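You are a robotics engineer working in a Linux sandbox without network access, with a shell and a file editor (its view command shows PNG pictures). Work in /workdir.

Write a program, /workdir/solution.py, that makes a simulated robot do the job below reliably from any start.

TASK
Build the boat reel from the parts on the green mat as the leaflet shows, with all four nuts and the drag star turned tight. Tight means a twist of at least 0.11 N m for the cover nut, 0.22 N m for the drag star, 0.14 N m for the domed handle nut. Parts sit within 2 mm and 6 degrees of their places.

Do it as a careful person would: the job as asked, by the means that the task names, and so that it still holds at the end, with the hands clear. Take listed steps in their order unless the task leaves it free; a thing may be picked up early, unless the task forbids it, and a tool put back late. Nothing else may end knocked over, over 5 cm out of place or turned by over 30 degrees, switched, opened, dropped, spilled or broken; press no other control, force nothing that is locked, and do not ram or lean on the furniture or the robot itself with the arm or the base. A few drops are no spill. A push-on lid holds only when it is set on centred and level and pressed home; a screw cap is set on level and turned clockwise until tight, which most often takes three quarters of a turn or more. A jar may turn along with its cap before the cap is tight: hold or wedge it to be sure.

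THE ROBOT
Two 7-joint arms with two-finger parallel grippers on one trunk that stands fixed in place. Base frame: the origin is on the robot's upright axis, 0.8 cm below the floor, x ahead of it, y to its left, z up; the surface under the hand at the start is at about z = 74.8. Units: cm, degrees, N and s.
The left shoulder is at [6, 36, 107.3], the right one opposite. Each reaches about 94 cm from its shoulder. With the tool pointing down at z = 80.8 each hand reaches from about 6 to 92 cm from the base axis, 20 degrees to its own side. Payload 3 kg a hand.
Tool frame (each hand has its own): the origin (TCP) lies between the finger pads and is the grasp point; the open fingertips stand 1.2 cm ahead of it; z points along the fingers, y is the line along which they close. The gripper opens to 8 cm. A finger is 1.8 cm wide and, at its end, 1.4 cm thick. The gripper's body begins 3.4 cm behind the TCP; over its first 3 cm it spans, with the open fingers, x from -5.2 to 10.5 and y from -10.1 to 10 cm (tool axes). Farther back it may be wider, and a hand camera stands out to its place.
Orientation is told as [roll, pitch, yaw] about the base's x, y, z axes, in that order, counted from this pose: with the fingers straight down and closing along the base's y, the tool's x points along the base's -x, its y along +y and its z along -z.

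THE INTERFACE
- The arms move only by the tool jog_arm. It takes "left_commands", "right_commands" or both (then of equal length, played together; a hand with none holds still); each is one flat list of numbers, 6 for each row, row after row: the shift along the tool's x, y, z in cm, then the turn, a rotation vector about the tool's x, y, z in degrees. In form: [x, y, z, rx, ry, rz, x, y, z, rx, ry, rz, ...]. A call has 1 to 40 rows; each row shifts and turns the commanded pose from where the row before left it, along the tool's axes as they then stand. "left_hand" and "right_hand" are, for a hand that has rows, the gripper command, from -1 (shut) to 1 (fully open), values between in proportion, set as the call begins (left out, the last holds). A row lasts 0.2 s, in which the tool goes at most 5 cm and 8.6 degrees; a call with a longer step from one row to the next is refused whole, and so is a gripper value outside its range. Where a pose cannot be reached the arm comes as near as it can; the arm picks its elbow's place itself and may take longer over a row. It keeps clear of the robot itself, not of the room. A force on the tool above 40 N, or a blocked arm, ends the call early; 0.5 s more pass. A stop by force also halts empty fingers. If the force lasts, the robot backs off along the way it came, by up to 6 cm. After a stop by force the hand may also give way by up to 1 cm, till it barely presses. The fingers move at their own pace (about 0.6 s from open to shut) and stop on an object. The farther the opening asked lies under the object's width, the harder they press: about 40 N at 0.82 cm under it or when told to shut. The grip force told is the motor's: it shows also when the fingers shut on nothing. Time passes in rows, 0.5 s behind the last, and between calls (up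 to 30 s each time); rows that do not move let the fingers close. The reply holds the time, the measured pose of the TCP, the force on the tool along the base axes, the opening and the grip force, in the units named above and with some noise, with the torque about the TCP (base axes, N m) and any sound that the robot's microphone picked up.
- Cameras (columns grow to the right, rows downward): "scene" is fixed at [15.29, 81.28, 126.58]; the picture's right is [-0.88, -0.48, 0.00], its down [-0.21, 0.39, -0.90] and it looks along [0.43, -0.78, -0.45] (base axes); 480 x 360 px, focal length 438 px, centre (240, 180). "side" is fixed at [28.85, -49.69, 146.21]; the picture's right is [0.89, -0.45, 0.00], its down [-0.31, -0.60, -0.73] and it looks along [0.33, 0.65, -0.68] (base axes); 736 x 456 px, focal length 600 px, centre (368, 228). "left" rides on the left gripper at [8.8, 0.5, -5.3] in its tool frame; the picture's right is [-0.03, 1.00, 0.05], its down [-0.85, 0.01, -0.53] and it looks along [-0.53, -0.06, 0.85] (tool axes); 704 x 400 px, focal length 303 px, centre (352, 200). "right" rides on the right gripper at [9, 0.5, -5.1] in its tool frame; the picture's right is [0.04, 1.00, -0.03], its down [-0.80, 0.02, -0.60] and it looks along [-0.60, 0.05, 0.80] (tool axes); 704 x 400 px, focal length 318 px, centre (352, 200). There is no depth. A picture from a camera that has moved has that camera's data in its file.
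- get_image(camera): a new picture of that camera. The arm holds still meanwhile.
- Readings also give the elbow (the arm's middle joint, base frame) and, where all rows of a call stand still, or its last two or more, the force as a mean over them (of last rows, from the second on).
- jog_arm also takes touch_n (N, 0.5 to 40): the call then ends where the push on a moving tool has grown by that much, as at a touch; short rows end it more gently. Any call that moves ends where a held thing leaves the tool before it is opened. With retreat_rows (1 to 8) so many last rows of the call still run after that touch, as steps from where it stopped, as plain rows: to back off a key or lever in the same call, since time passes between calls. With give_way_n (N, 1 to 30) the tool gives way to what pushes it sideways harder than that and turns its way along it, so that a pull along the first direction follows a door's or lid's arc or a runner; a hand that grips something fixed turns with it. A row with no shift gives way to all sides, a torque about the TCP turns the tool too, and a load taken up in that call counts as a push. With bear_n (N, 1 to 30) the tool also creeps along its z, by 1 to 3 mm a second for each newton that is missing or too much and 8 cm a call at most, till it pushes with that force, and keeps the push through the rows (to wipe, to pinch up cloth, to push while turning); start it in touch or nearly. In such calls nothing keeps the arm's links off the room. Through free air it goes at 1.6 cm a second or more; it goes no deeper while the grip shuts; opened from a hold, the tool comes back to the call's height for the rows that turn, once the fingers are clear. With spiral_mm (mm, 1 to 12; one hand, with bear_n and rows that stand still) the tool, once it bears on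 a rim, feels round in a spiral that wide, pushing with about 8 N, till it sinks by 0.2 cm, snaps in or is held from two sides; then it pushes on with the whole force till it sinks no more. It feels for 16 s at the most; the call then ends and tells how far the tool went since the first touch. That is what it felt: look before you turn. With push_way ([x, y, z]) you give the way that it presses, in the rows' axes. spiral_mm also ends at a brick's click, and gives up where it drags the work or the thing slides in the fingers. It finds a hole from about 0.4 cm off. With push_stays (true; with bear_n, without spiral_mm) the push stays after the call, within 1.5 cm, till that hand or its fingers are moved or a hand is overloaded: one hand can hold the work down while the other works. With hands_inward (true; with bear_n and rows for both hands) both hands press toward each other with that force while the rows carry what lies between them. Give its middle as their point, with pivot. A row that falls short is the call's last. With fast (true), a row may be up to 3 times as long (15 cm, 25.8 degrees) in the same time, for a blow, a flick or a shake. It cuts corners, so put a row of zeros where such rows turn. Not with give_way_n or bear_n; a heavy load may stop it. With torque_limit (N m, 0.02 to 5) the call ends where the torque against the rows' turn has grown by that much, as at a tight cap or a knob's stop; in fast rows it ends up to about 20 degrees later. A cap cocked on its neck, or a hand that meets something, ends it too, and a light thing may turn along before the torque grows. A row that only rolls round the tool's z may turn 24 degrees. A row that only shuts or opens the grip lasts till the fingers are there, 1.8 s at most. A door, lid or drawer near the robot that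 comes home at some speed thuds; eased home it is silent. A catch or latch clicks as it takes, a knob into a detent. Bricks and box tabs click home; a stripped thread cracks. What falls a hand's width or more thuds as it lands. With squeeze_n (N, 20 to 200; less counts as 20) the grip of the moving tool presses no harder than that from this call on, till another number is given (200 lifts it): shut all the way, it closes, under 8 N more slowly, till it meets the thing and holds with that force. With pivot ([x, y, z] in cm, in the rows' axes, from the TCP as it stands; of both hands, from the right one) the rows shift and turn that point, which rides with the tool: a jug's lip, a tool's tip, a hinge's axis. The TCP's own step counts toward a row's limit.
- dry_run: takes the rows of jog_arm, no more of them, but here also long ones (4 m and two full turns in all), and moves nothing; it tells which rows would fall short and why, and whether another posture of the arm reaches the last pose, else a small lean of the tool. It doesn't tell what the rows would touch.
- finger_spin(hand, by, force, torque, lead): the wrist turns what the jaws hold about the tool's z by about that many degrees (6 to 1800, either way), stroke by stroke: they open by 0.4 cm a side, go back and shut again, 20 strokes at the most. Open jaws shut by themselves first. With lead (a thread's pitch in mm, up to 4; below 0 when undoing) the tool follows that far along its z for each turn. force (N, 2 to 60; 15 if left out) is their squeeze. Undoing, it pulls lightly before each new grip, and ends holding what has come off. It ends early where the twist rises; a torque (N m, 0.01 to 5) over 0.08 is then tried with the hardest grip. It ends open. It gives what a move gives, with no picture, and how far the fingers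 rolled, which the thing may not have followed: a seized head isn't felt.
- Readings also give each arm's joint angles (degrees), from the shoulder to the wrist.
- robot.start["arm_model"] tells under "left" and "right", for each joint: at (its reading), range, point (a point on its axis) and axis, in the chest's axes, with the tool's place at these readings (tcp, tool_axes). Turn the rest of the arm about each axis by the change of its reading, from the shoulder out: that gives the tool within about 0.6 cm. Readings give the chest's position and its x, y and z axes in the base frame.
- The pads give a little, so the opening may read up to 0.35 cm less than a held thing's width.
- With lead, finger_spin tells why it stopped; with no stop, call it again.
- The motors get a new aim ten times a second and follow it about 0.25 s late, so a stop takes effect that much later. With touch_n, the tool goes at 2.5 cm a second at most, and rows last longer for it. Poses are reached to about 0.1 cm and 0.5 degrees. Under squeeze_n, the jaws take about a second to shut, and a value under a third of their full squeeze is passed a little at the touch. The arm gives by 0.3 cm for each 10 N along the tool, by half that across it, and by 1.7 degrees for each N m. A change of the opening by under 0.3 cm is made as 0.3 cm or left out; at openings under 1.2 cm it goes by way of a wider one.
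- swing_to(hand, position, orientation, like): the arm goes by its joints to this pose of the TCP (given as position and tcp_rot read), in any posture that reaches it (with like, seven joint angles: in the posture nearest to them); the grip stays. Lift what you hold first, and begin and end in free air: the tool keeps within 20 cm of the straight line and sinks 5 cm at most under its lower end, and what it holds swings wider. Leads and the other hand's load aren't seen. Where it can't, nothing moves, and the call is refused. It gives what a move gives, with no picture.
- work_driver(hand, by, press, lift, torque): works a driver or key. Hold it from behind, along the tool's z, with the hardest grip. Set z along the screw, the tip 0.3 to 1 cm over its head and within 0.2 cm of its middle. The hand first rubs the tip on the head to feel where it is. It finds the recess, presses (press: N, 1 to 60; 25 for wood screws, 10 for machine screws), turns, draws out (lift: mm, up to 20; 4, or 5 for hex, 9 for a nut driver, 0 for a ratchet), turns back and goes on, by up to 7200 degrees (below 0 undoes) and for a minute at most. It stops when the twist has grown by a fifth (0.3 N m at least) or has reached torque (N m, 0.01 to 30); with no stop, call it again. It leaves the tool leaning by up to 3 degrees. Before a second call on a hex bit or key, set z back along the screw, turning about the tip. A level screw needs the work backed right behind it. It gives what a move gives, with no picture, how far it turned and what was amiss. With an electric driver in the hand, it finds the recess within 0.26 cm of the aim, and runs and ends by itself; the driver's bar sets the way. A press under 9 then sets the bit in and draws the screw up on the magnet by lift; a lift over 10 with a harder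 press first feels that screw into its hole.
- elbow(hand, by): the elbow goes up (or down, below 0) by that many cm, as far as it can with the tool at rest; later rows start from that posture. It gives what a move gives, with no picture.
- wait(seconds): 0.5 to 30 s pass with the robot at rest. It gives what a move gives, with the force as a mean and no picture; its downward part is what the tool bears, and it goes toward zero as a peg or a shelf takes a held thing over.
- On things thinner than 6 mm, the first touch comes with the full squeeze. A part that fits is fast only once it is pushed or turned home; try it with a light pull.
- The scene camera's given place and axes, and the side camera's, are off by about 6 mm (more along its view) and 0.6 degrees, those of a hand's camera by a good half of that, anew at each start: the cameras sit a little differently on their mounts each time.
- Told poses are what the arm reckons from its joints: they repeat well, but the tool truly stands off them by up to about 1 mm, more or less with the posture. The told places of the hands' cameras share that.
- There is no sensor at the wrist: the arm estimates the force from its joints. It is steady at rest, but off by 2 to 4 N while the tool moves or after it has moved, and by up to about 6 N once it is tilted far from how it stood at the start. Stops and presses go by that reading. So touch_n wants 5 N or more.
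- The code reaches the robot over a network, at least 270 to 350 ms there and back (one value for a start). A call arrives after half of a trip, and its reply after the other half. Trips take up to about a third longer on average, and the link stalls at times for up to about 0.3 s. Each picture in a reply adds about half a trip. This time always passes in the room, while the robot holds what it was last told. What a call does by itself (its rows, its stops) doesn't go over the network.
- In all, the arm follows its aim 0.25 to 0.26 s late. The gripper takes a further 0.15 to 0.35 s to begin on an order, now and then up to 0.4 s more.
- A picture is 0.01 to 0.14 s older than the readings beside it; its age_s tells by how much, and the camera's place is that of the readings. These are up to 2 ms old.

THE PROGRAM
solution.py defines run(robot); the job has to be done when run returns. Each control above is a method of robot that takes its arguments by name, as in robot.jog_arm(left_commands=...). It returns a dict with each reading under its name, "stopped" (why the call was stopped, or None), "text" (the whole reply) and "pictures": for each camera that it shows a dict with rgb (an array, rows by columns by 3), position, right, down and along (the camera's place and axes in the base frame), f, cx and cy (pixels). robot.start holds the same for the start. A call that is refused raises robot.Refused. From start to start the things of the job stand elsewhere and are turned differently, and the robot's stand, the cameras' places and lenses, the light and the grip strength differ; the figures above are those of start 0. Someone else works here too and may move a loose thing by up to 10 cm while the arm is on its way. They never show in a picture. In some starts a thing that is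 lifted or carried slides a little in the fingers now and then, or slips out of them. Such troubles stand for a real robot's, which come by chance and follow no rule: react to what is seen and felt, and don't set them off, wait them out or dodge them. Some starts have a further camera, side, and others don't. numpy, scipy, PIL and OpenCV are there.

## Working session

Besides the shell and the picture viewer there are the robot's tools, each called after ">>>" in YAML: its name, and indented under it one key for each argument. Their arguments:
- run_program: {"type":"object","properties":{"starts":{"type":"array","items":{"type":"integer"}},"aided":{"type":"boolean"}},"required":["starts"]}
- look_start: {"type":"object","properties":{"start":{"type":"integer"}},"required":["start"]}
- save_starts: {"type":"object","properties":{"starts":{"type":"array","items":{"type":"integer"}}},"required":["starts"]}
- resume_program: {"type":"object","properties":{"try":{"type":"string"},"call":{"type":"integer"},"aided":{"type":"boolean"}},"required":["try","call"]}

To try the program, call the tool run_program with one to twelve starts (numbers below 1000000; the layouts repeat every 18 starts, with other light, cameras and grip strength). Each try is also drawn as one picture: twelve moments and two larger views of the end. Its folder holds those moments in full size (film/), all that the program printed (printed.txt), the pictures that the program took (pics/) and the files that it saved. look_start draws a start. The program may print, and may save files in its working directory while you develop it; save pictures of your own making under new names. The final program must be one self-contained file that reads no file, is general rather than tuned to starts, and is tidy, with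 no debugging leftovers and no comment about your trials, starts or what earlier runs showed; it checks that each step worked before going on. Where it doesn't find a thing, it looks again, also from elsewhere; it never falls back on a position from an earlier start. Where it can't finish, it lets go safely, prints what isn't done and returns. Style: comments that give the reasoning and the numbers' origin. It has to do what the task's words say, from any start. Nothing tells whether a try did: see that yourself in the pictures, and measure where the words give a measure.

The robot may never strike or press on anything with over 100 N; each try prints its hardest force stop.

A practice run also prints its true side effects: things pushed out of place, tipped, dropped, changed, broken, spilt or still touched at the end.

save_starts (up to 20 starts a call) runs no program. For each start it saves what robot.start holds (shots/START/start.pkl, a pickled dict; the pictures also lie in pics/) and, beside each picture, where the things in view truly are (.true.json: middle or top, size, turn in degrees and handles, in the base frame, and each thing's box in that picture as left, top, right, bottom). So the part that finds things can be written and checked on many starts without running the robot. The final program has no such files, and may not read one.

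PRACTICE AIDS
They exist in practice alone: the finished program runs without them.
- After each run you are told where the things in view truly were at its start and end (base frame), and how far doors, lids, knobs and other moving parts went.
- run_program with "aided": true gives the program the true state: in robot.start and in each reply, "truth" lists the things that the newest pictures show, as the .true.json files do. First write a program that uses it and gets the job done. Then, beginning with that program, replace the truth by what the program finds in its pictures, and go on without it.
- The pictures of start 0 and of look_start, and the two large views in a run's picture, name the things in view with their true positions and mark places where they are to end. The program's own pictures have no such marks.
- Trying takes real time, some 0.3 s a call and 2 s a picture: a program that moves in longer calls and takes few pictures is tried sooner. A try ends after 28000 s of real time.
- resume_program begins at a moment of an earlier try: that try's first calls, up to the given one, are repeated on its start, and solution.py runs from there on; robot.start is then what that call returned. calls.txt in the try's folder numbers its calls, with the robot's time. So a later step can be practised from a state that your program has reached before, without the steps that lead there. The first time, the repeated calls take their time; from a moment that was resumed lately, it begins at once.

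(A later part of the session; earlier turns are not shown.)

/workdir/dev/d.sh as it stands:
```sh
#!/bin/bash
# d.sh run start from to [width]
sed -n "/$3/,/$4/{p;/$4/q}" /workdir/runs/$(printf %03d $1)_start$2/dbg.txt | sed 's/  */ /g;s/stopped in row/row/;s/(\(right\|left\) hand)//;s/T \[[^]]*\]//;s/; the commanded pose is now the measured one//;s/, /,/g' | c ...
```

```bash
cd /workdir; cat dev/hooks.py dev/sheet.py dev/show.py dev/ed.py; ls runs/026_start42 | head -30
```

```text
# ======== development hooks ========
import ctypes,resource
cv2.setNumThreads(1); LIBC=ctypes.CDLL('libc.so.6')
import pickle,time,os,sys,traceback,io,zlib,glob
np.set_printoptions(suppress=True,precision=2,linewidth=200)
LOG=[]; TRUTH={}; NCALL=[0]; VERBOSE=[False]; TAG=['']; CK={}; T0=time.time(); BB=[]
STD=('stops so far','time_s','left_','right_','chest','left joints','right joints','taken')
def extra(r): return [l for l in r['text'].split('\n') if not l.startswith(STD)]
class Spy:
    def __init__(s,robot): s._r=robot; s._a=None; s.start=robot.start; s.Refused=robot.Refused; s.note(robot.start)
    def note(s,r):
        if r.get('truth'):
            TRUTH['now']=r['truth']
    def __getattr__(s,n):
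        def f(**k):
            NCALL[0]+=1
            r=getattr(s._r,n)(**k); s.note(r); s.last=r
            a=k.get('hand') or (getattr(s,'_a',None) if n=='wait' else 'left' if 'left_commands' in k else 'right' if 'right_commands' in k else None)
            s._a=a or s._a
            if a and n not in ('dry_run','elbow'):
                o={x:y for x,y in k.items() if 'commands' not in x and x!='hand'}
                say(f'  [{NCALL[0]}]',n if n!='jog_arm' else '',a[0],{x:(round(y,2) if isinstance(y,float) else y) for x,y in o.items()} or '',r[a+'_position'],r[a+'_tcp_rot'],'F',r[a+'_force'],'T',r[a+'_ft_torque'],'w',r[a+'_gripper_width'],r[a+'_grip_force'],' | '.join(extra(r)).replace("the force on the tool changed by as much as was asked; the commanded pose now lies on the row's line, as far along as the tool got",'TOUCH'))
            return r
        return f
def say(*a):
    with open('dbg.txt','a') as f: print(*a,file=f)
    if VERBOSE[0]: print(*a)
def look(self):
    p=dict(self.picture()); v=View(p,self.camera,self.opening); v.id=len(LOG)
    by=[f.name for f in traceback.extract_stack()[-4:-1]]
    p.update(arm=self.name,p=v.tool.p,R=v.tool.R,w=self.opening,tag='survey' if 'survey' in by else by[-1]+' '+TAG[0],call=NCALL[0],truth=TRUTH.get('now'),by=by)
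    os.makedirs('views',exist_ok=True); cv2.imwrite('views/%d.png'%v.id,p['rgb']); p['rgb']=None; LOG.append(p); LIBC.malloc_trim(0)
    return v
Arm.look=look
TNAME={'bearing':'bearing','spool':'spool','bridge':'gear bridge','ratchet wheel':'ratchet','pinion':'pinion gear','drive gear':'brass drive gear','drag disc':'carbon','pressure plate':'pressure','gear cover':'gear cover','cover nut':'cover nut','spacer sleeve':'sleeve','drag star':'drag star','handle':'twin grip','handle nut':'domed'}
def true(k,p):
    T=[t for t in TRUTH.get('now',[]) if TNAME[k.name] in t['name']]
    return min(T,key=lambda t:norm(t['centre']-p)) if T else None
def vs(k,b,R=np.eye(3)):
    t=true(k,b.pose.p)
    return '' if not t else 'err %s t%d'%((np.r_[b.middle[:2],b.skin[:,2].min()]+(k is STAR)*.24*heading(t['yaw'])-(*t['centre'][:2],t['foot_top_z'][0]))@R,t['tilt'])
def named():
    N={}
    for n,v in list(globals().items()):
        if isinstance(v,(type,Kind,Shape)) and getattr(v,'__module__',None)==Kind.__module__: N[n]=v
        if isinstance(v,Kind): N[n+'.shape']=v.shape; N[n+'.fallen']=v.fallen; N.update({f'{n}.{i}':h for i,h in enumerate(v.holds)})
    return N
def dumps(x):
    ids={id(v):n for n,v in named().items()}
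    class P(pickle.Pickler):
        def persistent_id(s,o): return 'robot' if isinstance(o,Spy) else 'none' if isinstance(o,View) else ids.get(id(o))
    f=io.BytesIO(); P(f).dump(x); return zlib.compress(f.getvalue(),1)
def loads(d,robot):
    N=dict(named(),robot=robot,none=None)
    class U(pickle.Unpickler):
        def persistent_load(s,n): return N[n]
    return U(io.BytesIO(zlib.decompress(d))).load()
def resume(robot,n,call):
    d=open(f'/workdir/runs/{n[0]:03d}_start{n[1]}/ck/{call}','rb').read(); NCALL[0]=call; x=loads(d,robot); BB[:]=x[:1]; return x
def debug(w,*a):
    if w in('found','sighted'):
        k,sc,b=a; say(' ',w,len(LOG)-1,k.name,'%.2f'%sc,b.pose.p,'t%.0f'%b.pose.tilt,vs(k,b)); LOG[-1].setdefault('fit',[]).append((w,k.name,b.pose.p,b.pose.R,b.scale))
    elif w=='gripped':
        k,arm,v,b,g=a; say('  gripped',v.id,k.name,'%.2f'%match(b,[v]),'w %.2f'%(arm.opening-g.width),'load',arm.load.pose.p-g.pose.inverse().p,vs(k,b,v.tool.R)); LOG[-1].setdefault('fit',[]).append((w,k.name,b.pose.p,b.pose.R,b.scale))
    elif w=='held':
        k,arm,v,h,b,o=a; m0,m1=match(h,[v],o),match(b,[v],o)
        say(*(('  SLID',v.id,k.name,'%.2f %.2f'%(m0,m1),(b.pose.p-h.pose.p)@v.tool.R,(rotvec_of(b.pose.R@h.pose.R.T)@v.tool.R).round(1),'old',vs(k,h,v.tool.R),'new',vs(k,b,v.tool.R)) if b is not h else ('  held',v.id,k.name,'%.2f'%m0,vs(k,h,v.tool.R)))); LOG[-1].setdefault('fit',[]).append((w,k.name,b.pose.p,b.pose.R,b.scale))
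    elif w=='frame':
        f,g=a; say('  frame',f.pose.p-g.pose.p,'%.2f'%(f.pose.yaw-g.pose.yaw))
    elif w=='felt':
        p,arm,f,o,r=a; say('  felt',p.kind.name,o,f.local((arm.pose*arm.load.pose).p)-(*p.seat[:2],0),'to %.2f'%r,'w %.2f'%arm.opening)
    elif w=='placed':
        p,V,f=a; k=p.kind; b=f[2]; say('  placed',V[0].id,k.name,'%.2f rise %.2f lean %.1f'%(*f[:2],b.pose.tilt),vs(k,b))
        for v in V: LOG[v.id].setdefault('fit',[]).append((w,k.name,b.pose.p,b.pose.R,b.scale))
    elif w=='checkpoint':
        B,name,*more=a; BB[:]=[B]; os.makedirs('ck',exist_ok=True); open('ck/%d'%NCALL[0],'wb').write(dumps((B,*more))); dump(); say('CHECKPOINT',name,NCALL[0],'%ds cpu %ds %dMB'%(time.time()-T0,time.process_time(),resource.getrusage(0).ru_maxrss/1024))
    elif w=='move':
        p,m=a; TAG[0]=p.kind.name; say('MOVE',p.kind.name,m and (m.arm.name,'cost %.1f tilt %d rake %.1f yaw %d stroke %d'%(m.cost,m.grip.tilt,m.grip.rake,m.yaw,m.stroke)))
    else: say(w,*a)
def dump():
    pickle.dump(LOG,open('log.pkl','wb'))
    for B in BB: pickle.dump(dict(arms={a.name:dict(error=np.r_[a.camera.correction.p,rotvec_of(a.camera.correction.R)],frame=a.frame and (a.frame.pose.p,a.frame.pose.R,a.frame.scale),more=dict(white=a.camera.white)) for a in B.arms},truth=B.robot.start.get('truth')),open('state.pkl','wb'))
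from lib import *
import sys
def sheet(r,pick,name='a',cols=6,k=.66):
    V,S=runviews(r); ims=[]
    for v in V:
        if pick(v):
            im=cv2.resize(v.rgb[:,132:572],None,fx=k,fy=k,interpolation=cv2.INTER_AREA); im=(255*(im/255.)**.8).astype('u1'); cv2.putText(im,f'{v.id} {v.tag}',(2,14),0,.5,(255,0,0),1); ims.append(im)
    sv(name,ims,cols)
if __name__=='__main__':
    sheet(eval(sys.argv[1]),eval('lambda v:'+sys.argv[2]),**eval('dict('+(sys.argv[3] if len(sys.argv)>3 else '')+')'))
from lib import *
import sys
K={k.name:k for k in ALLK}
def crop(v,p,r,size=330):
    c=v.project(p); w=int(2*r*v.f/norm(v.pose.p-p)); im=zoom(v.rgb,int(c[0]-w/2),int(c[1]-w/2),w,w,size/w,.8,False); cv2.putText(im,str(v.id),(2,14),0,.5,(255,0,0),1); return im
def fits(v): return [Body(K[n].shape,Pose(p,R),s) for w,n,p,R,s in v.log.get('fit',[]) if w!='found']
def frame_of(S,v): f=S['arms'][v.log['arm']]['frame']; return Body(FRAME,Pose(*f[:2]),f[2])
if __name__=='__main__':
    V,S=runviews(eval(sys.argv[1])); ids=eval(sys.argv[2])
    if len(sys.argv)>3: a=eval(sys.argv[3]); sv('a',[crop(V[i],frame_of(S,V[i]).point(a[:3]),a[3]) for i in ids],4)
    else: sv('a',[draw(V[i],fits(V[i])[-1:],330) if fits(V[i]) else crop(V[i],V[i].tool.p,4) for i in ids],4)
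def sub(f,a,b,n=1):
    p=f if '/' in f else '/workdir/src/'+f; s=open(p).read(); assert s.count(a)>=1,(f,a); assert n==0 or s.count(a)==n,(f,a,s.count(a)); open(p,'w').write(s.replace(a,b))
calls.txt
ck
dbg.txt
film
film.png
log.pkl
pics
printed.txt
solution.py
state.pkl
views
```

```bash
cd /workdir; for s in 42 46; do echo == $s; dev/d.sh 26 $s "CHECKPOINT 15" "ZZZ" 200 | head -40; done
```

```text
== 42
CHECKPOINT 15 608 2645s cpu 225s 285MB
MOVE handle nut ('right','cost 7.2 tilt 0 rake 0.0 yaw 212 stroke 260')
 [609] r [52.27,-33.37,84.5] [0.0,0.3,-100.1] F [2.9,-2.0,-1.3]  w 2.38 0.1 
 [610] r {'right_hand': -0.2} [52.27,-33.36,84.51] [0.0,0.3,-100.1] F [2.9,-2.1,-1.3]  w 3.18 0.1 
 sighted 160 handle nut 0.78 [ 52.4 -33.4 74.28] t0 err [-0. -0. -0.12] t0
 [612] r {'touch_n': 6} [52.36,-33.36,78.28] [-0.1,0.3,-100.1] F [2.3,-1.4,0.5]  w 3.18 0.0 
 sighted 161 handle nut 0.75 [ 52.39 -33.35 74.36] t0 err [-0.01 0.05 -0.04] t0
 [614] r {'touch_n': 6} [52.41,-33.36,75.83] [0.1,-0.2,-100.1] F [1.5,-0.9,0.4]  w 3.18 0.1 
 sighted 162 handle nut 0.75 [ 52.38 -33.37 74.33] t0 err [-0.02 0.03 -0.07] t0
 [616] r {'right_hand': -1.0} [52.41,-33.35,75.83] [0.1,-0.2,-100.1] F [1.4,-0.8,0.4]  w 1.78 26.4 
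 gripped 163 handle nut 0.70 w -0.12 load [-0.01 -0.01 0. ] err [0.02 0.01 0.07] t0
 [618] r [52.42,-33.33,78.29] [0.1,-0.2,-100.1] F [3.1,-1.4,-1.7]  w 1.78 26.8 
 [619] r [68.13,-12.03,94.5] [-0.1,-0.2,163.7] F [0.6,-2.9,-0.9]  w 1.78 26.3 
 [620] r [70.3,-9.02,95.36] [-0.2,-0.3,-159.5] F [3.0,-2.0,0.5]  w 1.78 27.3 
 SLID 164 handle nut 0.35 0.48 [-0.32 0. 0.38] [ 0. -20. 0.] old err [0.07 0.04 0.01] t0 new err [-0.01 0.04 0.72] t0
 [622] r {'touch_n': 8} [69.96,-9.04,92.16] [-0.1,20.1,-159.0] F [2.0,-1.2,2.2]  w 1.78 27.0 
 SLID 165 handle nut 0.33 0.54 [-0.37 -0. -0.24] [ 0. -18. -0.] old err [0.07 0.06 0.22] t20 new err [-0.19 0.06 0.33] t20
 frame [0. 0.02 0.11] 0.14
 [624] r [69.9,-9.07,91.38] [0.4,37.7,-158.4] F [2.2,-2.5,1.7]  w 1.78 26.2 
 [625] r {'touch_n': 6} [69.9,-9.08,90.59] [0.0,38.0,-159.0] F [2.5,-1.7,2.0]  w 1.78 27.3 row 10 : TOUCH
 felt handle nut 0 [ 0.01 0.02 14.75] to 14.50 w 1.78
 [626] r {'right_hand': -1.0} [70.24,-8.57,90.56] [-0.1,37.8,67.0] F [2.4,0.2,2.5]  w 1.78 27.5 right hand out of reach,approached as far as the arm can: row 20 (row 20: the arm is stretched; short by
 stroke 134 134 {} w 1.78
 [627] r {'touch_n': 6} [70.33,-8.65,91.01] [-0.1,37.8,67.1] F [1.9,-0.9,1.5]  w 1.78 27.2 
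 [628] r [70.01,-9.19,90.96] [-0.3,37.8,-158.9] F [2.7,-0.8,-0.3]  w 1.78 26.9 
FAILED the right hand found no way
FAILED the right hand found no way
FAILED the right hand found no way
FAILED the right hand found no way
FAILED the right hand found no way
FAILED the right hand found no way
FAILED the right hand found no way
FAILED the right hand found no way
 [629] r {'touch_n': 6} [70.02,-9.21,90.53] [-0.3,37.8,-159.0] F [3.3,-1.6,1.0]  w 1.78 26.8 row 3 : TOUCH
 [630] r {'right_hand': -0.33} [70.03,-9.19,90.52] [-0.3,37.8,-159.0] F [3.4,-1.6,1.0]  w 2.68 0.2 
 [631] r [70.04,-9.14,93.06] [-0.3,37.8,-159.0] F [2.9,-1.2,-1.0]  w 2.68 0.2 
 [632] r {'right_hand': -0.33} [70.04,-9.15,93.04] [-0.3,37.8,-159.0] F [2.7,-1.2,-1.1]  w 2.68 0.0 
 [633] r [69.97,-9.23,96.98] [-0.3,37.7,-159.0] F [2.9,-1.7,-1.9]  w 2.68 0.0 
FAILED the right hand found no way
FAILED the right hand found no way
== 46
CHECKPOINT 15 572 2473s cpu 246s 287MB
MOVE handle nut ('right','cost 9.6 tilt 0 rake 0.0 yaw 217 stroke 260')
 [573] l [40.43,60.08,107.26] [0.0,0.1,35.0] F [1.9,-1.1,0.6]  w 2.42 0.1 
 [574] r [76.93,-10.33,83.43] [0.1,0.1,0.2] F [-0.2,0.4,0.4]  w 2.52 0.0 
 [575] r {'right_hand': -0.19} [76.93,-10.34,83.44] [0.1,0.1,0.2] F [-0.2,0.4,0.4]  w 3.21 0.0 
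 sighted 153 handle nut 0.79 [ 77.14 -10.41 73.11] t0 err [ 0.14 -0.01 -0.19] t0
 [577] r {'touch_n': 6} [77.12,-10.43,77.05] [0.0,0.1,0.2] F [-0.4,-0.1,-0.1]  w 3.21 0.0 
 sighted 154 handle nut 0.62 [ 77.05 -10.4 73.25] t0 err [ 0.05 -0. -0.05] t0
 [579] r {'touch_n': 6} [77.05,-10.39,74.76] [-0.1,-0.3,-0.3] F [-0.3,0.2,-0.4]  w 3.21 0.1 
 sighted 155 handle nut 0.55 [ 77.02 -10.4 73.29] t0 err [ 0.02 -0. -0.01] t0
 [581] r {'right_hand': -1.0} [77.05,-10.39,74.76] [-0.1,-0.3,-0.3] F [-0.2,0.2,-0.5]  w 1.83 28.9 
 gripped 156 handle nut 0.38 w -0.09 load [0.08 0.01 0.01] err [-0.02 -0.01 0.01] t0
 [583] r [77.06,-10.41,77.24] [-0.2,-0.3,-0.3] F [-0.2,-0.2,-0.3]  w 1.83 28.9 
 [584] r [57.73,8.2,94.47] [0.1,-0.5,-145.6] F [-0.2,0.8,-0.2]  w 1.83 28.6 
 SLID 157 handle nut 0.09 0.46 [-0.33 -0. 0.47] [ 0. -20. 0.] old err [ 0.08 0.03 -0.14] t1 new err [0. 0.03 0.66] t1
 [587] r {'touch_n': 8} [57.5,7.99,91.39] [-0.2,19.7,-146.1] F [0.1,1.1,-1.1]  w 1.83 28.9 
 SLID 158 handle nut 0.35 0.59 [-0.3 -0. -0.2] [ -0. -14. 0.] old err [0.01 0.04 0. ] t21 new err [-0.21 0.04 0.09] t21
 frame [-0.03 -0.02 0.12] -0.05
 [589] r [57.47,7.84,90.62] [-0.1,33.4,-145.7] F [-1.7,-0.5,-0.6]  w 1.83 29.3 
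 [590] r {'touch_n': 6} [57.37,7.9,89.76] [0.4,33.7,-145.9] F [-1.2,-0.5,-0.4]  w 1.83 29.5 row 10 : TOUCH
 felt handle nut 0 [-0.03 -0.03 14.69] to 14.50 w 1.83
 [591] r {'right_hand': -1.0} [57.89,8.57,89.81] [0.4,33.3,60.7] F [0.7,2.3,5.2]  w 1.83 28.9 right hand out of reach,approached as far as the arm can: row 22 (row 22: the arm is stretched; short by 0
 stroke 153 153 {} w 1.83
 [592] r {'touch_n': 6} [57.94,8.46,90.2] [0.4,33.4,60.8] F [0.4,0.7,-0.8]  w 1.83 29.4 
 [593] r [57.48,7.82,90.07] [0.3,33.5,-145.5] F [-0.8,0.8,-1.3]  w 1.83 28.8 
FAILED the right hand found no way
FAILED the right hand found no way
FAILED the right hand found no way
FAILED the right hand found no way
FAILED the right hand found no way
FAILED the right hand found no way
FAILED the right hand found no way
FAILED the right hand found no way
 [594] r {'touch_n': 6} [57.46,7.82,89.72] [0.3,33.5,-145.7] F [-1.1,0.8,-0.8]  w 1.83 28.9 row 3 : TOUCH
 [595] r {'right_hand': -0.32} [57.46,7.82,89.72] [0.3,33.5,-145.7] F [-1.2,0.8,-0.8]  w 2.73 0.0 
 [596] r [57.49,7.84,92.2] [0.3,33.5,-145.7] F [-0.8,1.4,-1.3]  w 2.73 0.0 
 [597] r {'right_hand': -0.32} [57.48,7.85,92.21] [0.3,33.5,-145.7] F [-0.8,1.2,-1.3]  w 2.73 0.0 heard: thud,thud,thud
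 [598] r [57.39,7.84,96.21] [0.3,33.5,-145.7] F [-0.5,0.7,-0.9]  w 2.73 0.0 
 [599] r [40.43,-60.16,107.08] [0.1,0.1,-34.7] F [-0.2,0.9,-0.6]  w 2.73 0.1 
```

```bash
cd /workdir; grep SLID runs/02[2-6]*/dbg.txt | sed 's/runs.//;s/.dbg.txt://;s/  */ /g' | cut -c1-190
```

```text
022_start41 SLID 114 cover nut -0.11 0.60 [-0.01 0. 0.12] [-0.2 -0.1 0. ] old err [-0.05 0.03 0.15] t1 new err [-0.06 0.03 0.03] t1
022_start41 SLID 137 cover nut -0.02 0.79 [-0.04 0.01 -0.09] [-0.4 -0.3 -0. ] old err [ 0.04 -0.02 -0.07] t0 new err [ 0.06 -0.05 0.02] t0
022_start41 SLID 144 cover nut 0.57 0.79 [-0.02 0. 0.06] [-0.1 -1.2 0. ] old err [ 0.02 -0.02 0.05] t0 new err [ 0.03 -0.04 -0.01] t0
022_start41 SLID 158 cover nut -0.12 0.81 [ 0.01 -0. 0.51] [ 0.3 -0.5 0. ] old err [-0. -0.01 0.62] t1 new err [-0.01 -0. 0.11] t1
022_start42 SLID 82 pinion -0.02 0.39 [-0.4 0.11 0.32] [ 0.8 -15.9 0.1] old err [ 0.05 -0.07 -0.02] t0 new err [ 0.47 -0.02 -0.34] t0
022_start42 SLID 83 pinion -0.01 0.51 [ 0.76 -0.06 -0.38] [-1.8 23.8 -0.1] old err [-0.1 -0.1 -0.26] t16 new err [ 0.53 -0.19 0.31] t16
022_start42 SLID 89 pinion -0.05 0.12 [0.45 0.02 0.92] [-2.1 20.8 0.4] old err [ 0.22 -0.05 -0.1 ] t0 new err [-0.22 0.03 -1.01] t0
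022_start42 SLID 90 pinion -0.28 0.56 [ 0.92 -0. 0.78] [ 0. 19.1 -0.2] old err [-0.28 0.11 -0.72] t21 new err [ 0.29 -0.01 -1.77] t21
022_start42 SLID 100 pinion -0.03 0.24 [0.48 0.01 0.8 ] [-0.4 23.6 0.1] old err [ 0.05 -0.02 -0.05] t0 new err [-0.43 0.07 -0.86] t0
022_start42 SLID 101 pinion -0.33 0.68 [-0.68 0. -0.53] [ 0.2 -16.2 -0.1] old err [-0.11 0.02 -0.53] t24 new err [-0.45 0.26 0.22] t24
022_start42 SLID 107 pinion -0.01 0.36 [-0.33 0.08 0.28] [ 0.3 -13.5 0. ] old err [ 0.01 -0.04 -0.08] t0 new err [ 0.34 -0.01 -0.36] t0
022_start42 SLID 108 pinion -0.02 0.67 [ 0.66 -0.09 -0.45] [-0.2 15.6 -0. ] old err [-0.05 -0.05 -0.16] t13 new err [ 0.44 -0.29 0.42] t13
022_start43 SLID 24 handle nut 0.10 0.45 [ 0.12 -0.01 0.09] [-0.1 6.9 -0. ] old err [-0.02 0.01 0.23] t0 new err [-0.15 0.04 0.17] t0
022_start43 SLID 54 ratchet wheel 0.01 0.72 [-0.03 -0.01 0.21] [ 0.2 -0.5 -3.9] old err [0.01 0.09 0.25] t0 new err [0.03 0.1 0.04] t0
022_start43 SLID 69 pinion 0.02 0.49 [-0.04 0.02 0.69] [-0.8 -2. -0. ] old err [0.02 0.02 0.11] t0 new err [ 0.06 0.04 -0.58] t0
022_start43 SLID 76 drive gear 0.51 0.67 [ 0.01 0.01 -0. ] [ 0.2 1.7 -0. ] old err [ 0.05 -0.02 0.09] t0 new err [ 0.06 -0.01 0.1 ] t0
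022_start43 SLID 84 drag disc 0.61 0.86 [ 0. -0. 0.06] [ 0.4 -2.2 0. ] old err [0.07 0.07 0.03] t0 new err [ 0.07 0.07 -0.03] t0
022_start43 SLID 140 drag star 0.22 0.64 [-0.04 0. 0.15] [-0.2 -0.2 -4.9] old err [-0.15 0.12 0.07] t0 new err [-0.13 0.16 -0.07] t0
026_start36 SLID 48 ratchet wheel 0.62 0.75 [-0. -0. 0.02] [-0. 0. -3.] old err [-0.2 0. 0.11] t1 new err [-0.2 0. 0.13] t1
026_start36 SLID 64 drive gear 0.40 0.54 [ 0.04 0. -0. ] [ 0. 3. -0.] old err [ 0.1 0. -0.06] t0 new err [0.12 0. 0.03] t0
026_start36 SLID 72 drag disc 0.67 0.90 [ 0. -0. 0.06] [0. 0. 0.] old err [ 0.05 -0.05 0.01] t0 new err [ 0.05 -0.05 0.07] t0
026_start37 SLID 36 handle nut 0.47 0.62 [0.01 0. 0.12] [0. 0. 0.] old err [-0.2 -0.01 0.05] t0 new err [-0.18 -0.01 0.17] t0
026_start37 SLID 121 cover nut 0.05 0.73 [ 0. -0. 0.26] [0. 0. 0.] old err [-0.05 0.02 -0.28] t0 new err [-0.05 0.02 -0.02] t0
026_start38 SLID 69 drive gear 0.51 0.67 [ 0.07 -0. -0. ] [-0. 4. -0.] old err [ 0.02 -0.14 0.01] t0 new err [ 0.06 -0.14 0.12] t0
026_start38 SLID 85 pressure plate 0.07 0.72 [ 0. -0. 0.24] [0. 0. 0.] old err [ 0.01 -0.01 -0.43] t0 new err [ 0.01 -0.01 -0.19] t0
026_start39 SLID 32 spool 0.52 0.83 [ 0. -0. 0.32] [0. 0. 0.] old err [-0.06 0.09 -0.26] t0 new err [-0.06 0.09 0.06] t0
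026_start39 SLID 64 drive gear 0.47 0.61 [ 0.04 -0. -0.04] [-0. 2. 0.] old err [-0.09 0.05 -0.06] t0 new err [-0.07 0.05 -0.04] t0
026_start40 SLID 118 cover nut 0.45 0.61 [ 0.28 -0. -0.05] [-0. 15. -0.] old err [-0.32 -0.01 0.24] t180 new err [-0.18 -0.01 0.34] t180
026_start40 SLID 150 cover nut 0.26 0.77 [0. 0. 0.28] [0. 0. 0.] old err [ 0.1 -0. -0.35] t2 new err [ 0.1 -0. -0.07] t2
026_start42 SLID 164 handle nut 0.35 0.48 [-0.32 0. 0.38] [ 0. -20. 0.] old err [0.07 0.04 0.01] t0 new err [-0.01 0.04 0.72] t0
026_start42 SLID 165 handle nut 0.33 0.54 [-0.37 -0. -0.24] [ 0. -18. -0.] old err [0.07 0.06 0.22] t20 new err [-0.19 0.06 0.33] t20
026_start44 SLID 82 drive gear 0.48 0.63 [ 0.04 -0. -0.02] [ 0. 2. -0.] old err [ 0.01 -0.03 0.02] t0 new err [ 0.02 -0.03 0.06] t0
026_start44 SLID 90 drag disc 0.74 0.88 [-0. -0. 0.06] [0. 0. 0.] old err [-0. 0.06 -0.08] t0 new err [-0. 0.05 -0.02] t0
026_start44 SLID 98 pressure plate 0.57 0.71 [ 0. -0. -0.08] [0. 0. 0.] old err [ 0.09 0. -0.18] t0 new err [ 0.09 0. -0.26] t0
026_start45 SLID 66 pinion 0.14 0.52 [-0.02 0. 0.2 ] [0. 0. 0.] old err [ 0.1 -0.12 -0.13] t0 new err [ 0.08 -0.12 0.07] t0
026_start45 SLID 74 drive gear 0.45 0.65 [ 0.07 -0. -0. ] [-0. 4. 0.] old err [ 0.09 -0.11 -0.02] t1 new err [ 0.12 -0.11 0.08] t1
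026_start45 SLID 82 drag disc 0.72 0.89 [0. 0. 0.06] [0. 0. 0.] old err [-0.02 -0.09 -0.02] t1 new err [-0.02 -0.09 0.04] t1
026_start45 SLID 141 cover nut 0.53 0.80 [-0. 0. 0.06] [0. 0. 0.] old err [ 0.03 0.06 -0.04] t1 new err [0.03 0.06 0.02] t1
026_start46 SLID 61 pinion 0.16 0.61 [-0.02 0. 0.2 ] [0. 0. 0.] old err [ 0.03 -0.04 -0.31] t1 new err [ 0.01 -0.04 -0.11] t1
026_start46 SLID 69 drive gear 0.21 0.58 [-0.28 0. 0.36] [0. 0. 0.] old err [ 0.23 0.07 -0.33] t2 new err [-0.05 0.07 0.03] t2
026_start46 SLID 85 drag disc 0.33 0.88 [-0.02 -0. 0.16] [ 0. -5. -0.] old err [-0.03 0.01 -0.19] t4 new err [-0.05 0. 0.09] t4
026_start46 SLID 93 pressure plate 0.60 0.73 [ 0.06 -0. -0.04] [-0. 4. -0.] old err [0.05 0.04 0.03] t1 new err [0.08 0.04 0.07] t1
026_start46 SLID 109 cover nut 0.07 0.81 [0. 0. 0.42] [0. 0. 0.] old err [-0.03 0.1 -0.4 ] t1 new err [-0.03 0.1 0.02] t1
026_start46 SLID 157 handle nut 0.09 0.46 [-0.33 -0. 0.47] [ 0. -20. 0.] old err [ 0.08 0.03 -0.14] t1 new err [0. 0.03 0.66] t1
026_start46 SLID 158 handle nut 0.35 0.59 [-0.3 -0. -0.2] [ -0. -14. 0.] old err [0.01 0.04 0. ] t21 new err [-0.21 0.04 0.09] t21
026_start47 SLID 64 drive gear 0.51 0.65 [ 0.05 -0. 0. ] [-0. 3. 0.] old err [ 0.08 0.05 -0.03] t1 new err [0.11 0.05 0.06] t1
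026_start49 SLID 69 drive gear 0.49 0.63 [ 0.05 0. -0.02] [0. 3. 0.] old err [ 0.03 0.05 -0.19] t0 new err [ 0.05 0.05 -0.12] t0
026_start49 SLID 85 pressure plate 0.45 0.58 [-0.1 0. 0.13] [0. 0. 0.] old err [-0.14 0. -0.03] t0 new err [-0.24 0. 0.1 ] t0
026_start50 SLID 85 pressure plate 0.45 0.62 [-0. -0. -0.08] [0. 0. 0.] old err [-0.09 0.01 -0. ] t0 new err [-0.09 0.01 -0.08] t0
```

```bash
cd /workdir; cat dev/lib.py; cd dev; python3 show.py "(26,42)" "[160,161,162,163,164,165]"
```

```text
import glob,sys
for f in sorted(glob.glob('/workdir/src/*.py')): exec(compile(open(f).read(),f,'exec'))
from vw import sv,zoom,load
def mkviews(L,cams=None):
    cams={} if cams is None else cams
    out=[]
    for p in L:
        if p['arm'] not in cams: cams[p['arm']]=Camera(Pose(p['p'],p['R']).inverse()*told_pose(p))
        out.append(View(p,cams[p['arm']],p['w']))
    return out,cams
def draw(view,bodies,size=500,pad=12,g=0.8,others=()):
    rows=[(b,b.edges(view,[o for o in bodies if o is not b]+list(others))) for b in bodies]
    uv=np.vstack([view.trace(b,r)[0] for b,r in rows])
    if not len(uv): return np.zeros((size,size,3),'u1')
    lo,hi=uv.min(0)-pad,uv.max(0)+pad; w=int(max(hi-lo)); c=((lo+hi-w)/2).astype(int); s=size/w
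    im=zoom(view.rgb,c[0],c[1],w,w,s,g,False)
    for q in (uv-c+.5)*s-.5: cv2.circle(im,tuple(np.rint(q*4).astype(int)),5,(255,0,60),-1,cv2.LINE_AA,2)
    return im
def adjust_shape(scene, spread, reaches=(3,2.5,2,1.5,1.5,1.5)):
    spread = np.asarray(spread, float); x=np.zeros(len(spread))
    def allrows(v,b): return np.vstack([e for s in b.shape for e in s.edges(b.local(v.pose.p))])
    for reach in reaches:
        found=[]
        for v,b,others in scene(x):
            rows=allrows(v,b); P=b.point(rows[:,:3]); m=v.shows(P)
            for o in (b,*others): m&=~o.hides(P,v.pose.p)
            uv,n=v.trace(b,rows[m]); found.append((m,n,*v.nearest_edges(uv,n,rows[m,6],reach),rows))
        def across(y):
            o=[]
            for (v,b,_),f in zip(scene(y),found):
                r=allrows(v,b); r=r if len(r)==len(f[0]) else f[4]
                o.append((v.project(b.point(r[f[0],:3]))*f[1]).sum(1))
            return np.concatenate(o)
        here=across(x); J=np.array([(across(x+1e-5*e)-here)/1e-5 for e in np.eye(len(x))]).T
        off=np.concatenate([f[2] for f in found]); st=np.concatenate([f[3] for f in found]); step=np.zeros(len(x))
        for width in np.geomspace(reach,max(.4,reach/5),6):
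            w=st/(1+((off-J@step)/width)**2)**2/.25; N=J.T@(J*w[:,None])+np.diag(spread**-2.)
            step=np.linalg.solve(N,J.T@(w*off)-x/spread**2)
        x=x+step
    return x,np.linalg.inv(N)
def measure(name,fn,D,p,yaw,s,views,sp=.1,freez=1e-4):
    K=list(D)
    def body(x): return Body(fn({k:D[k]+v for k,v in zip(K,x[4:])}),Pose(np.array(p)+x[:3],about_z(yaw+x[3])),s)
    b=body(np.zeros(4+len(K))); views=[v for v in views if len(b.edges(v))>15]
    x,C=adjust_shape(lambda x:(lambda b:[(v,b,()) for v in views])(body(x)),[1,1,freez,3]+[2 if k.startswith('a_') else sp for k in K])
    b=body(x); print(name,len(views),b.pose.p,round(b.pose.yaw,2),'match %.2f'%match(b,views),{k:round(float(D[k]+v),3) for k,v in zip(K,x[4:])})
    views.sort(key=lambda v:-len(b.edges(v))/norm(v.pose.p-b.pose.p)**2)
    return b,views
def runviews(r):
    L=load(r); S=load(r,'state.pkl'); V,c=mkviews(L)
    for k in c: e=S['arms'][k]['error']; c[k].correction=Pose(e[:3],turn(e[3:])); vars(c[k]).update(S['arms'][k].get('more',{}))
    for i,(v,p) in enumerate(zip(V,L)): v.tag=p['tag']; v.log=p; v.id=i
    return V,S
TNAME={'bearing':'bearing','spool':'spool','bridge':'gear bridge','ratchet wheel':'ratchet','pinion':'pinion gear','drive gear':'brass drive gear','drag disc':'carbon','pressure plate':'pressure','gear cover':'gear cover','cover nut':'cover nut','spacer sleeve':'sleeve','drag star':'drag star','handle':'twin grip','handle nut':'domed'}
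ALLK=[BEARING,SPOOL,BRIDGE,RATCHET,PINION,GEAR,DISC,PLATE,COVER,NUT,SLEEVE,STAR,HANDLE,CAP]
SURVEYS=[(16,s) for s in range(18,27)]+[(9,9),(9,13),(9,2),(9,6)]
class FakeRobot:
    Refused=Exception
    def __init__(s,n):
        import tr; s.start=tr.start(n)
def bench_of(r):
    V,S=runviews(r); B=Bench(FakeRobot(r[1] if r[1]<36 else r[1]%18))
    for a in B.arms:
        W=[v for v in V if v.log['arm']==a.name]; a.camera=W[0].camera; f=S['arms'][a.name]['frame']; B.frame=a.frame=Body(FRAME,Pose(*f[:2]),f[2]); a.cal=W[1:6]
    return B,V,S
def true_bodies(T,s,dz=.06):
    return [(k,Body(k.shape,Pose([*t['centre'][:2],t['foot_top_z'][0]+dz],about_z(t['yaw']+(90 if k in (BRIDGE,COVER) else 0))),s),t) for k in ALLK for t in T if TNAME[k.name] in t['name']]
```

View /workdir/v/a.png

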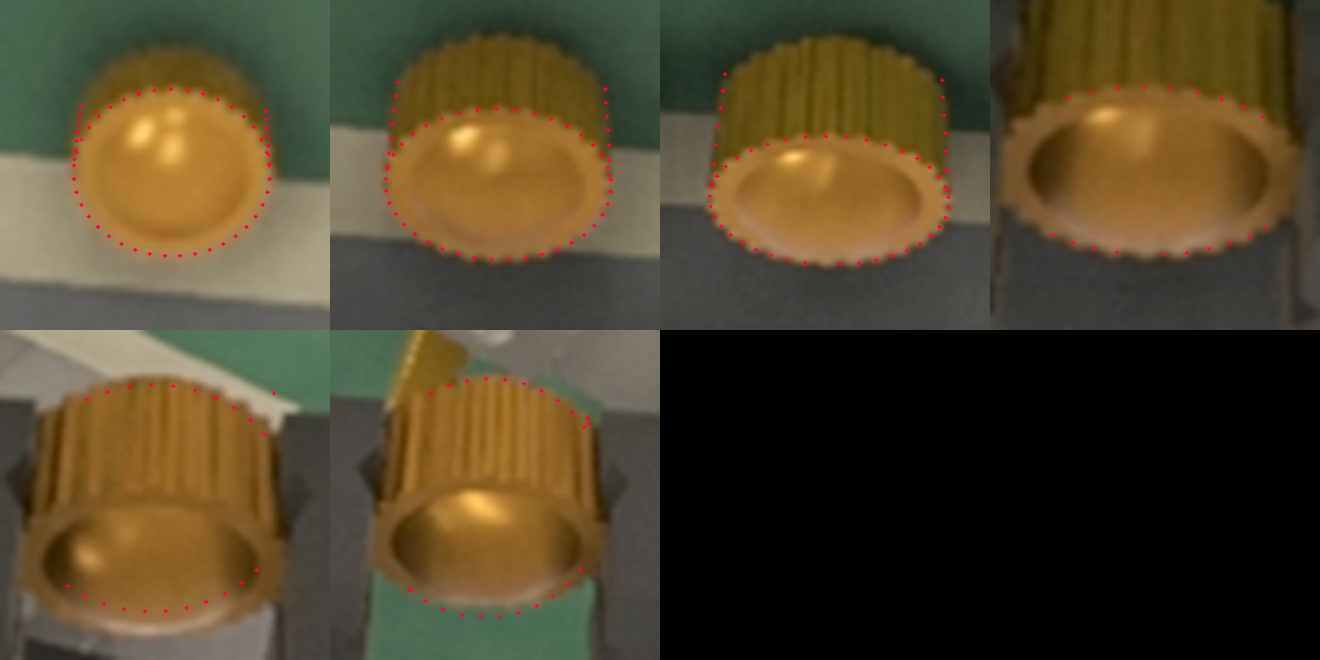

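```bash
cd /workdir; dev/d.sh 26 36 "CHECKPOINT 7" "ZZZ" 150 | grep -v "right_hand': -0.[23]\|left_hand': -0.[23]" | head -42; tail -5 runs/026_start36/printed.txt | cut -c1-300
```

```text
CHECKPOINT 7 218 1039s cpu 147s 286MB
MOVE pressure plate ('right','cost 7.1 tilt 0 rake 0.0 yaw 177 stroke 0')
 [219] r [58.43,-4.17,85.23] [0.2,-0.4,70.3] F [0.8,0.6,2.2]  w 4.07 0.1 
 sighted 76 pressure plate 0.84 [58.42 -4.08 74.82] t0 err [-0.08 0.02 -0.08] t0
 [222] r {'touch_n': 6} [58.43,-4.09,78.8] [-0.1,0.2,69.8] F [-0.4,-1.2,1.8]  w 2.77 0.1 
 sighted 77 pressure plate 0.85 [58.42 -4.11 74.86] t0 err [-0.08 -0.01 -0.04] t0
 [224] r {'touch_n': 6} [58.41,-4.13,76.44] [-0.1,0.2,69.8] F [1.0,0.6,2.7]  w 2.77 0.0 
 sighted 78 pressure plate 0.80 [58.42 -4.13 74.89] t0 err [-0.08 -0.03 -0.01] t0
 [226] r {'right_hand': -1.0} [58.41,-4.13,76.45] [-0.1,0.2,70.3] F [1.3,-0.1,2.3]  w 1.33 36.1 
 gripped 79 pressure plate 0.72 w -0.09 load [0.03 0. 0.05] err [ 0.04 -0.03 -0.09] t0
 [228] r [58.44,-4.1,78.88] [-0.1,0.2,70.3] F [-0.8,0.2,0.5]  w 1.33 35.9 
 [229] r [59.73,4.46,89.47] [0.0,-0.2,128.6] F [2.0,-0.2,1.0]  w 0.0 27.4 heard: thud | row 10 : the held thing left the tool
FAILED it slipped out of the fingers
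 [230] r {'right_hand': -0.44} [59.72,4.45,89.46] [0.0,-0.2,128.6] F [1.6,-0.2,1.4]  w 2.2 0.1 
 [231] r [59.71,4.5,93.47] [0.0,-0.2,128.6] F [0.3,0.8,0.5]  w 2.2 0.0 
CHECKPOINT 7 231 1082s cpu 156s 286MB
 [232] r [58.86,0.13,90.87] [0.1,31.8,166.2] F [1.0,-0.9,0.7]  w 2.2 0.0 
 [234] r [40.35,-60.03,108.88] [-0.1,0.0,-34.9] F [1.7,-0.3,-0.3]  w 2.2 0.1 
 [235] l [68.43,11.76,90.59] [0.1,32.1,21.1] F [-0.8,-0.3,-0.7]  w 1.75 0.1 
 [237] l [56.79,0.81,90.66] [-0.2,32.0,-33.8] F [-0.4,-2.1,-0.9]  w 1.75 0.0 
 found 82 pressure plate 0.67 [62.15 -0.69 75.47] t1 err [-0.05 -0.09 0.64] t179
MOVE pressure plate ('left','cost 7.4 tilt 0 rake 0.0 yaw 262 stroke 0')
 [240] l [62.13,-0.72,85.95] [0.3,0.2,30.1] F [0.2,-1.3,0.0]  w 1.75 0.1 
 sighted 83 pressure plate 0.56 [62.21 -0.6 75.47] t0 err [ 0.01 -0. 0.67] t179
 [243] l {'touch_n': 6} [62.1,-0.65,79.45] [-0.1,0.0,30.0] F [-1.0,0.2,-0.5]  w 2.74 0.0 
 sighted 84 pressure plate 0.57 [62.12 -0.66 75.66] t0 err [-0.08 -0.06 0.86] t179
 [245] l {'touch_n': 6} [62.18,-0.65,77.28] [-0.1,0.0,30.0] F [0.3,-1.3,0.7]  w 2.74 0.1 row 10 : TOUCH
 sighted 85 pressure plate 0.44 [62.12 -0.66 75.64] t0 err [-0.08 -0.06 0.84] t179
 [247] l {'left_hand': -1.0} [62.17,-0.65,77.28] [-0.1,0.0,30.0] F [0.5,-1.3,0.7]  w 0.0 27.0 
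FAILED the fingers did not close on it
 [248] l {'left_hand': -0.44} [62.17,-0.65,77.28] [-0.1,0.0,30.0] F [0.2,-1.6,0.9]  w 2.2 0.0 
 [249] l [62.17,-0.61,81.3] [-0.1,0.0,30.0] F [-0.9,0.0,-0.4]  w 2.2 0.0 
CHECKPOINT 7 249 1120s cpu 165s 286MB
 [250] l [68.7,9.9,90.67] [-0.2,32.1,62.6] F [-2.1,-1.9,-1.6]  w 2.2 0.0 
 [252] l [40.3,60.18,108.89] [0.0,0.0,34.9] F [-1.2,-1.6,0.7]  w 2.2 0.0 
 [253] r [59.1,1.57,90.73] [0.0,32.1,35.7] F [0.2,0.5,-0.8]  w 2.2 0.0 
 [255] r [61.25,-4.63,90.76] [-0.2,31.9,161.2] F [-0.7,1.8,0.1]  w 2.2 0.1 
 found 88 pressure plate 0.71 [62.16 -0.65 75.48] t1 err [-0.04 -0.05 0.66] t179
MOVE pressure plate ('right','cost 7.5 tilt 0 rake 0.0 yaw 177 stroke 0')
 [257] r [61.91,-0.59,85.9] [-0.3,0.0,30.1] F [0.2,0.9,-0.5]  w 2.2 0.1 
 sighted 89 pressure plate 0.54 [62.19 -0.65 75.48] t0 err [-0.01 -0.05 0.68] t179
 [260] r {'touch_n': 6} [62.19,-0.62,79.52] [0.2,0.0,30.1] F [1.6,0.8,1.3]  w 2.7 0.0 
FAILED pressure plate the fingers did not close on it
FAILED pressure plate the fingers did not close on it
FAILED pressure plate the fingers did not close on it
FAILED pressure plate the fingers did not close on it
Stopped: the fingers did not close on it. Not done: pressure plate, gear cover, cover nut, cover nut, cover nut, spacer sleeve, drag star, handle, handle nut
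```

```bash
cd /workdir; grep -n "force" runs/026_start47/dbg.txt runs/026_start50/dbg.txt | cut -c1-330; for s in 37 40 44 45 49; do echo == $s; grep -B1 -A0 "FAILED" runs/026_start$s/dbg.txt | grep -v '^--' | sed 's/  */ /g;s/T \[[^]]*\]//' | cut -c1-150; done
```

```text
runs/026_start47/dbg.txt:740:  [597]  l {'torque_limit': 0.15, 'left_hand': -1.0} [62.51, 23.68, 89.22] [-0.2, 0.1, 72.1] F [0.5, -0.5, 2.3] T [0.04, -0.16, -0.06] w 1.74 27.8 stopped in row 1 (left hand): the force on the tool passed its limit at 40 N (the readings are from after the stop); the commanded pose is now the measure
runs/026_start50/dbg.txt:86:  [85]  r {'bear_n': 20, 'spiral_mm': 2.0, 'push_way': [-0.00523596383141958, -0.0017453044413689104, 0.9999847691815928]} [59.52, 5.65, 78.65] [0.2, 0.3, 65.8] F [3.5, 3.2, -0.4] T [-0.07, 0.07, -0.22] w 1.99 32.8 the right tool went since the first touch: [0.05, 0.17, -0.21] | stopped in row 5 (righ
== 37
 sighted 21 spacer sleeve 0.00 [80.39 10.63 74.77] t0 err [ 0.09 0.03 -0.03] t0
FAILED it is not where it was seen before
 sighted 26 spacer sleeve 0.00 [80.38 10.61 74.77] t0 err [ 0.08 0.01 -0.03] t0
FAILED it is not where it was seen before
 sighted 31 spacer sleeve 0.00 [80.36 10.63 74.77] t0 err [ 0.06 0.03 -0.03] t0
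FAILED it is not where it was seen before
== 40
 [335] l [70.69, 24.66, 91.14] [0.0, -0.1, -110.8] F [-0.1, -2.0, 0.4]  w 0.0 25.9 heard: thud | stopped in row 8 (left hand): the held thing left the
FAILED it slipped out of the fingers
 [368] l {'touch_n': 6} [58.62, 24.21, 85.23] [0.1, -16.0, -25.9] F [-2.6, -2.4, 2.7]  w 0.0 26.2 heard: thud | stopped in row 9 (left hand): the held
FAILED it slipped out of the fingers
 sighted 128 cover nut -0.27 [46.68 4. 72.63] t60 err [-14.23 -3.89 -1.02] t0
FAILED it is not where it was seen before
 sighted 132 cover nut -0.32 [ 56.25 -10.92 84.32] t0 err [ -4.65 -18.32 11.22] t0
FAILED it is not where it was seen before
 found 161 drag star 0.73 [52.19 14.47 73.18] t0 err [-0.02 0.03 0.07] t0
FAILED it was not found
 found 169 drag star 0.72 [52.18 14.46 73.18] t0 err [-0.03 0.02 0.08] t0
FAILED it was not found
 found 177 drag star 0.73 [52.18 14.45 73.17] t0 err [-0.03 0.01 0.06] t0
FAILED it was not found
 found 185 drag star 0.73 [52.2 14.45 73.17] t0 err [-0.02 0.01 0.06] t0
FAILED it was not found
 found 193 drag star 0.73 [52.19 14.47 73.19] t1 err [-0.02 0.03 0.08] t0
FAILED it was not found
 found 201 drag star 0.73 [52.19 14.46 73.16] t0 err [-0.02 0.02 0.05] t0
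FAILED it was not found
== 44
 [61] l {'touch_n': 6} [86.51, 4.6, 76.47] [0.5, 30.5, 160.2] F [-0.4, -0.1, -0.6]  w 7.99 0.0 the left forearm leant on something, up to 29 N | stopp
FAILED the hand met something on the way down to it
 [69] l {'touch_n': 6} [86.87, 4.59, 75.65] [0.2, 30.1, 150.1] F [-0.8, -0.2, 1.9]  w 7.99 0.1 the left forearm leant on something, up to 22 N
FAILED the hand met something on the way down to it
 [77] l {'touch_n': 6} [86.95, 4.52, 75.93] [-0.4, 30.6, 149.9] F [-1.0, -0.8, 0.2]  w 7.99 0.1 the left forearm leant on something, up to 26 N | stop
FAILED the hand met something on the way down to it
 [225] r [68.0, 4.21, 94.88] [0.1, 0.3, 47.8] F [-0.8, -1.2, -2.1]  w 0.0 29.1 
FAILED it slipped out of the fingers
CHECKPOINT 11 451 2026s cpu 218s 287MB
FAILED no hand can get at it
 found 128 cover nut 0.85 [85.39 2.44 73.47] t1 err [-0.1 0.03 -0.05] t0
FAILED no hand can get at it
 found 131 cover nut 0.84 [85.41 2.41 73.44] t1 err [-0.09 -0. -0.07] t0
FAILED no hand can get at it
 found 134 cover nut 0.84 [85.41 2.42 73.47] t1 err [-0.08 0.03 -0.04] t0
FAILED no hand can get at it
 found 137 cover nut 0.84 [85.39 2.43 73.52] t1 err [-0.1 0.02 0. ] t0
FAILED no hand can get at it
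 found 140 cover nut 0.85 [85.37 2.43 73.51] t2 err [-0.11 0.03 -0.01] t0
FAILED no hand can get at it
== 45
 sighted 58 pinion -0.31 [50.48 -8.46 73.79] t0 err [-0.42 -6.96 0.69] t0
FAILED it is not where it was seen before
 [445] l [59.78, -15.79, 89.44] [0.3, -0.1, -20.5] F [-1.1, 0.2, 1.7]  w 0.0 21.9 stopped in row 3 (left hand): the held thing left the tool; the comm
FAILED it slipped out of the fingers
 sighted 127 cover nut -0.26 [58.45 12.52 73.92] t38 err [-2.5 21.36 -9.62] t0
FAILED it is not where it was seen before
 found 130 cover nut 0.62 [58.5 -4.64 73.79] t52 err [-2.56 3.41 -9.87] t0
FAILED no hand can get at it
== 49
 [355] l [69.37, -2.04, 92.53] [0.2, -0.3, -59.9] F [-1.7, -1.6, 0.8]  w 0.0 28.0 heard: thud | stopped in row 4 (left hand): the held thing left the 
FAILED it slipped out of the fingers
 sighted 133 spacer sleeve -0.49 [68.54 2.1 75.09] t0 err [ 24.74 -61.3 0.29] t90
FAILED it is not where it was seen before
 found 144 drag star 0.73 [62.01 7.25 75.07] t0 err [ 0.14 -0.07 0.06] t0
FAILED it was not found
 found 147 spacer sleeve 0.57 [68.25 17.29 75.76] t23 err [ 24.75 -46.02 0.68] t90
FAILED no hand can get at it
 sighted 151 spacer sleeve -0.48 [73.66 4.89 75.17] t0 err [ 29.86 -58.51 0.37] t90
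FAILED it is not where it was seen before
 found 154 spacer sleeve 0.58 [79.38 24.71 75.98] t43 err [ 35.47 -39.25 0.69] t90
FAILED no hand can get at it
 found 165 drag star 0.73 [62.03 7.25 75.1 ] t1 err [ 0.15 -0.07 0.08] t0
FAILED it was not found
```

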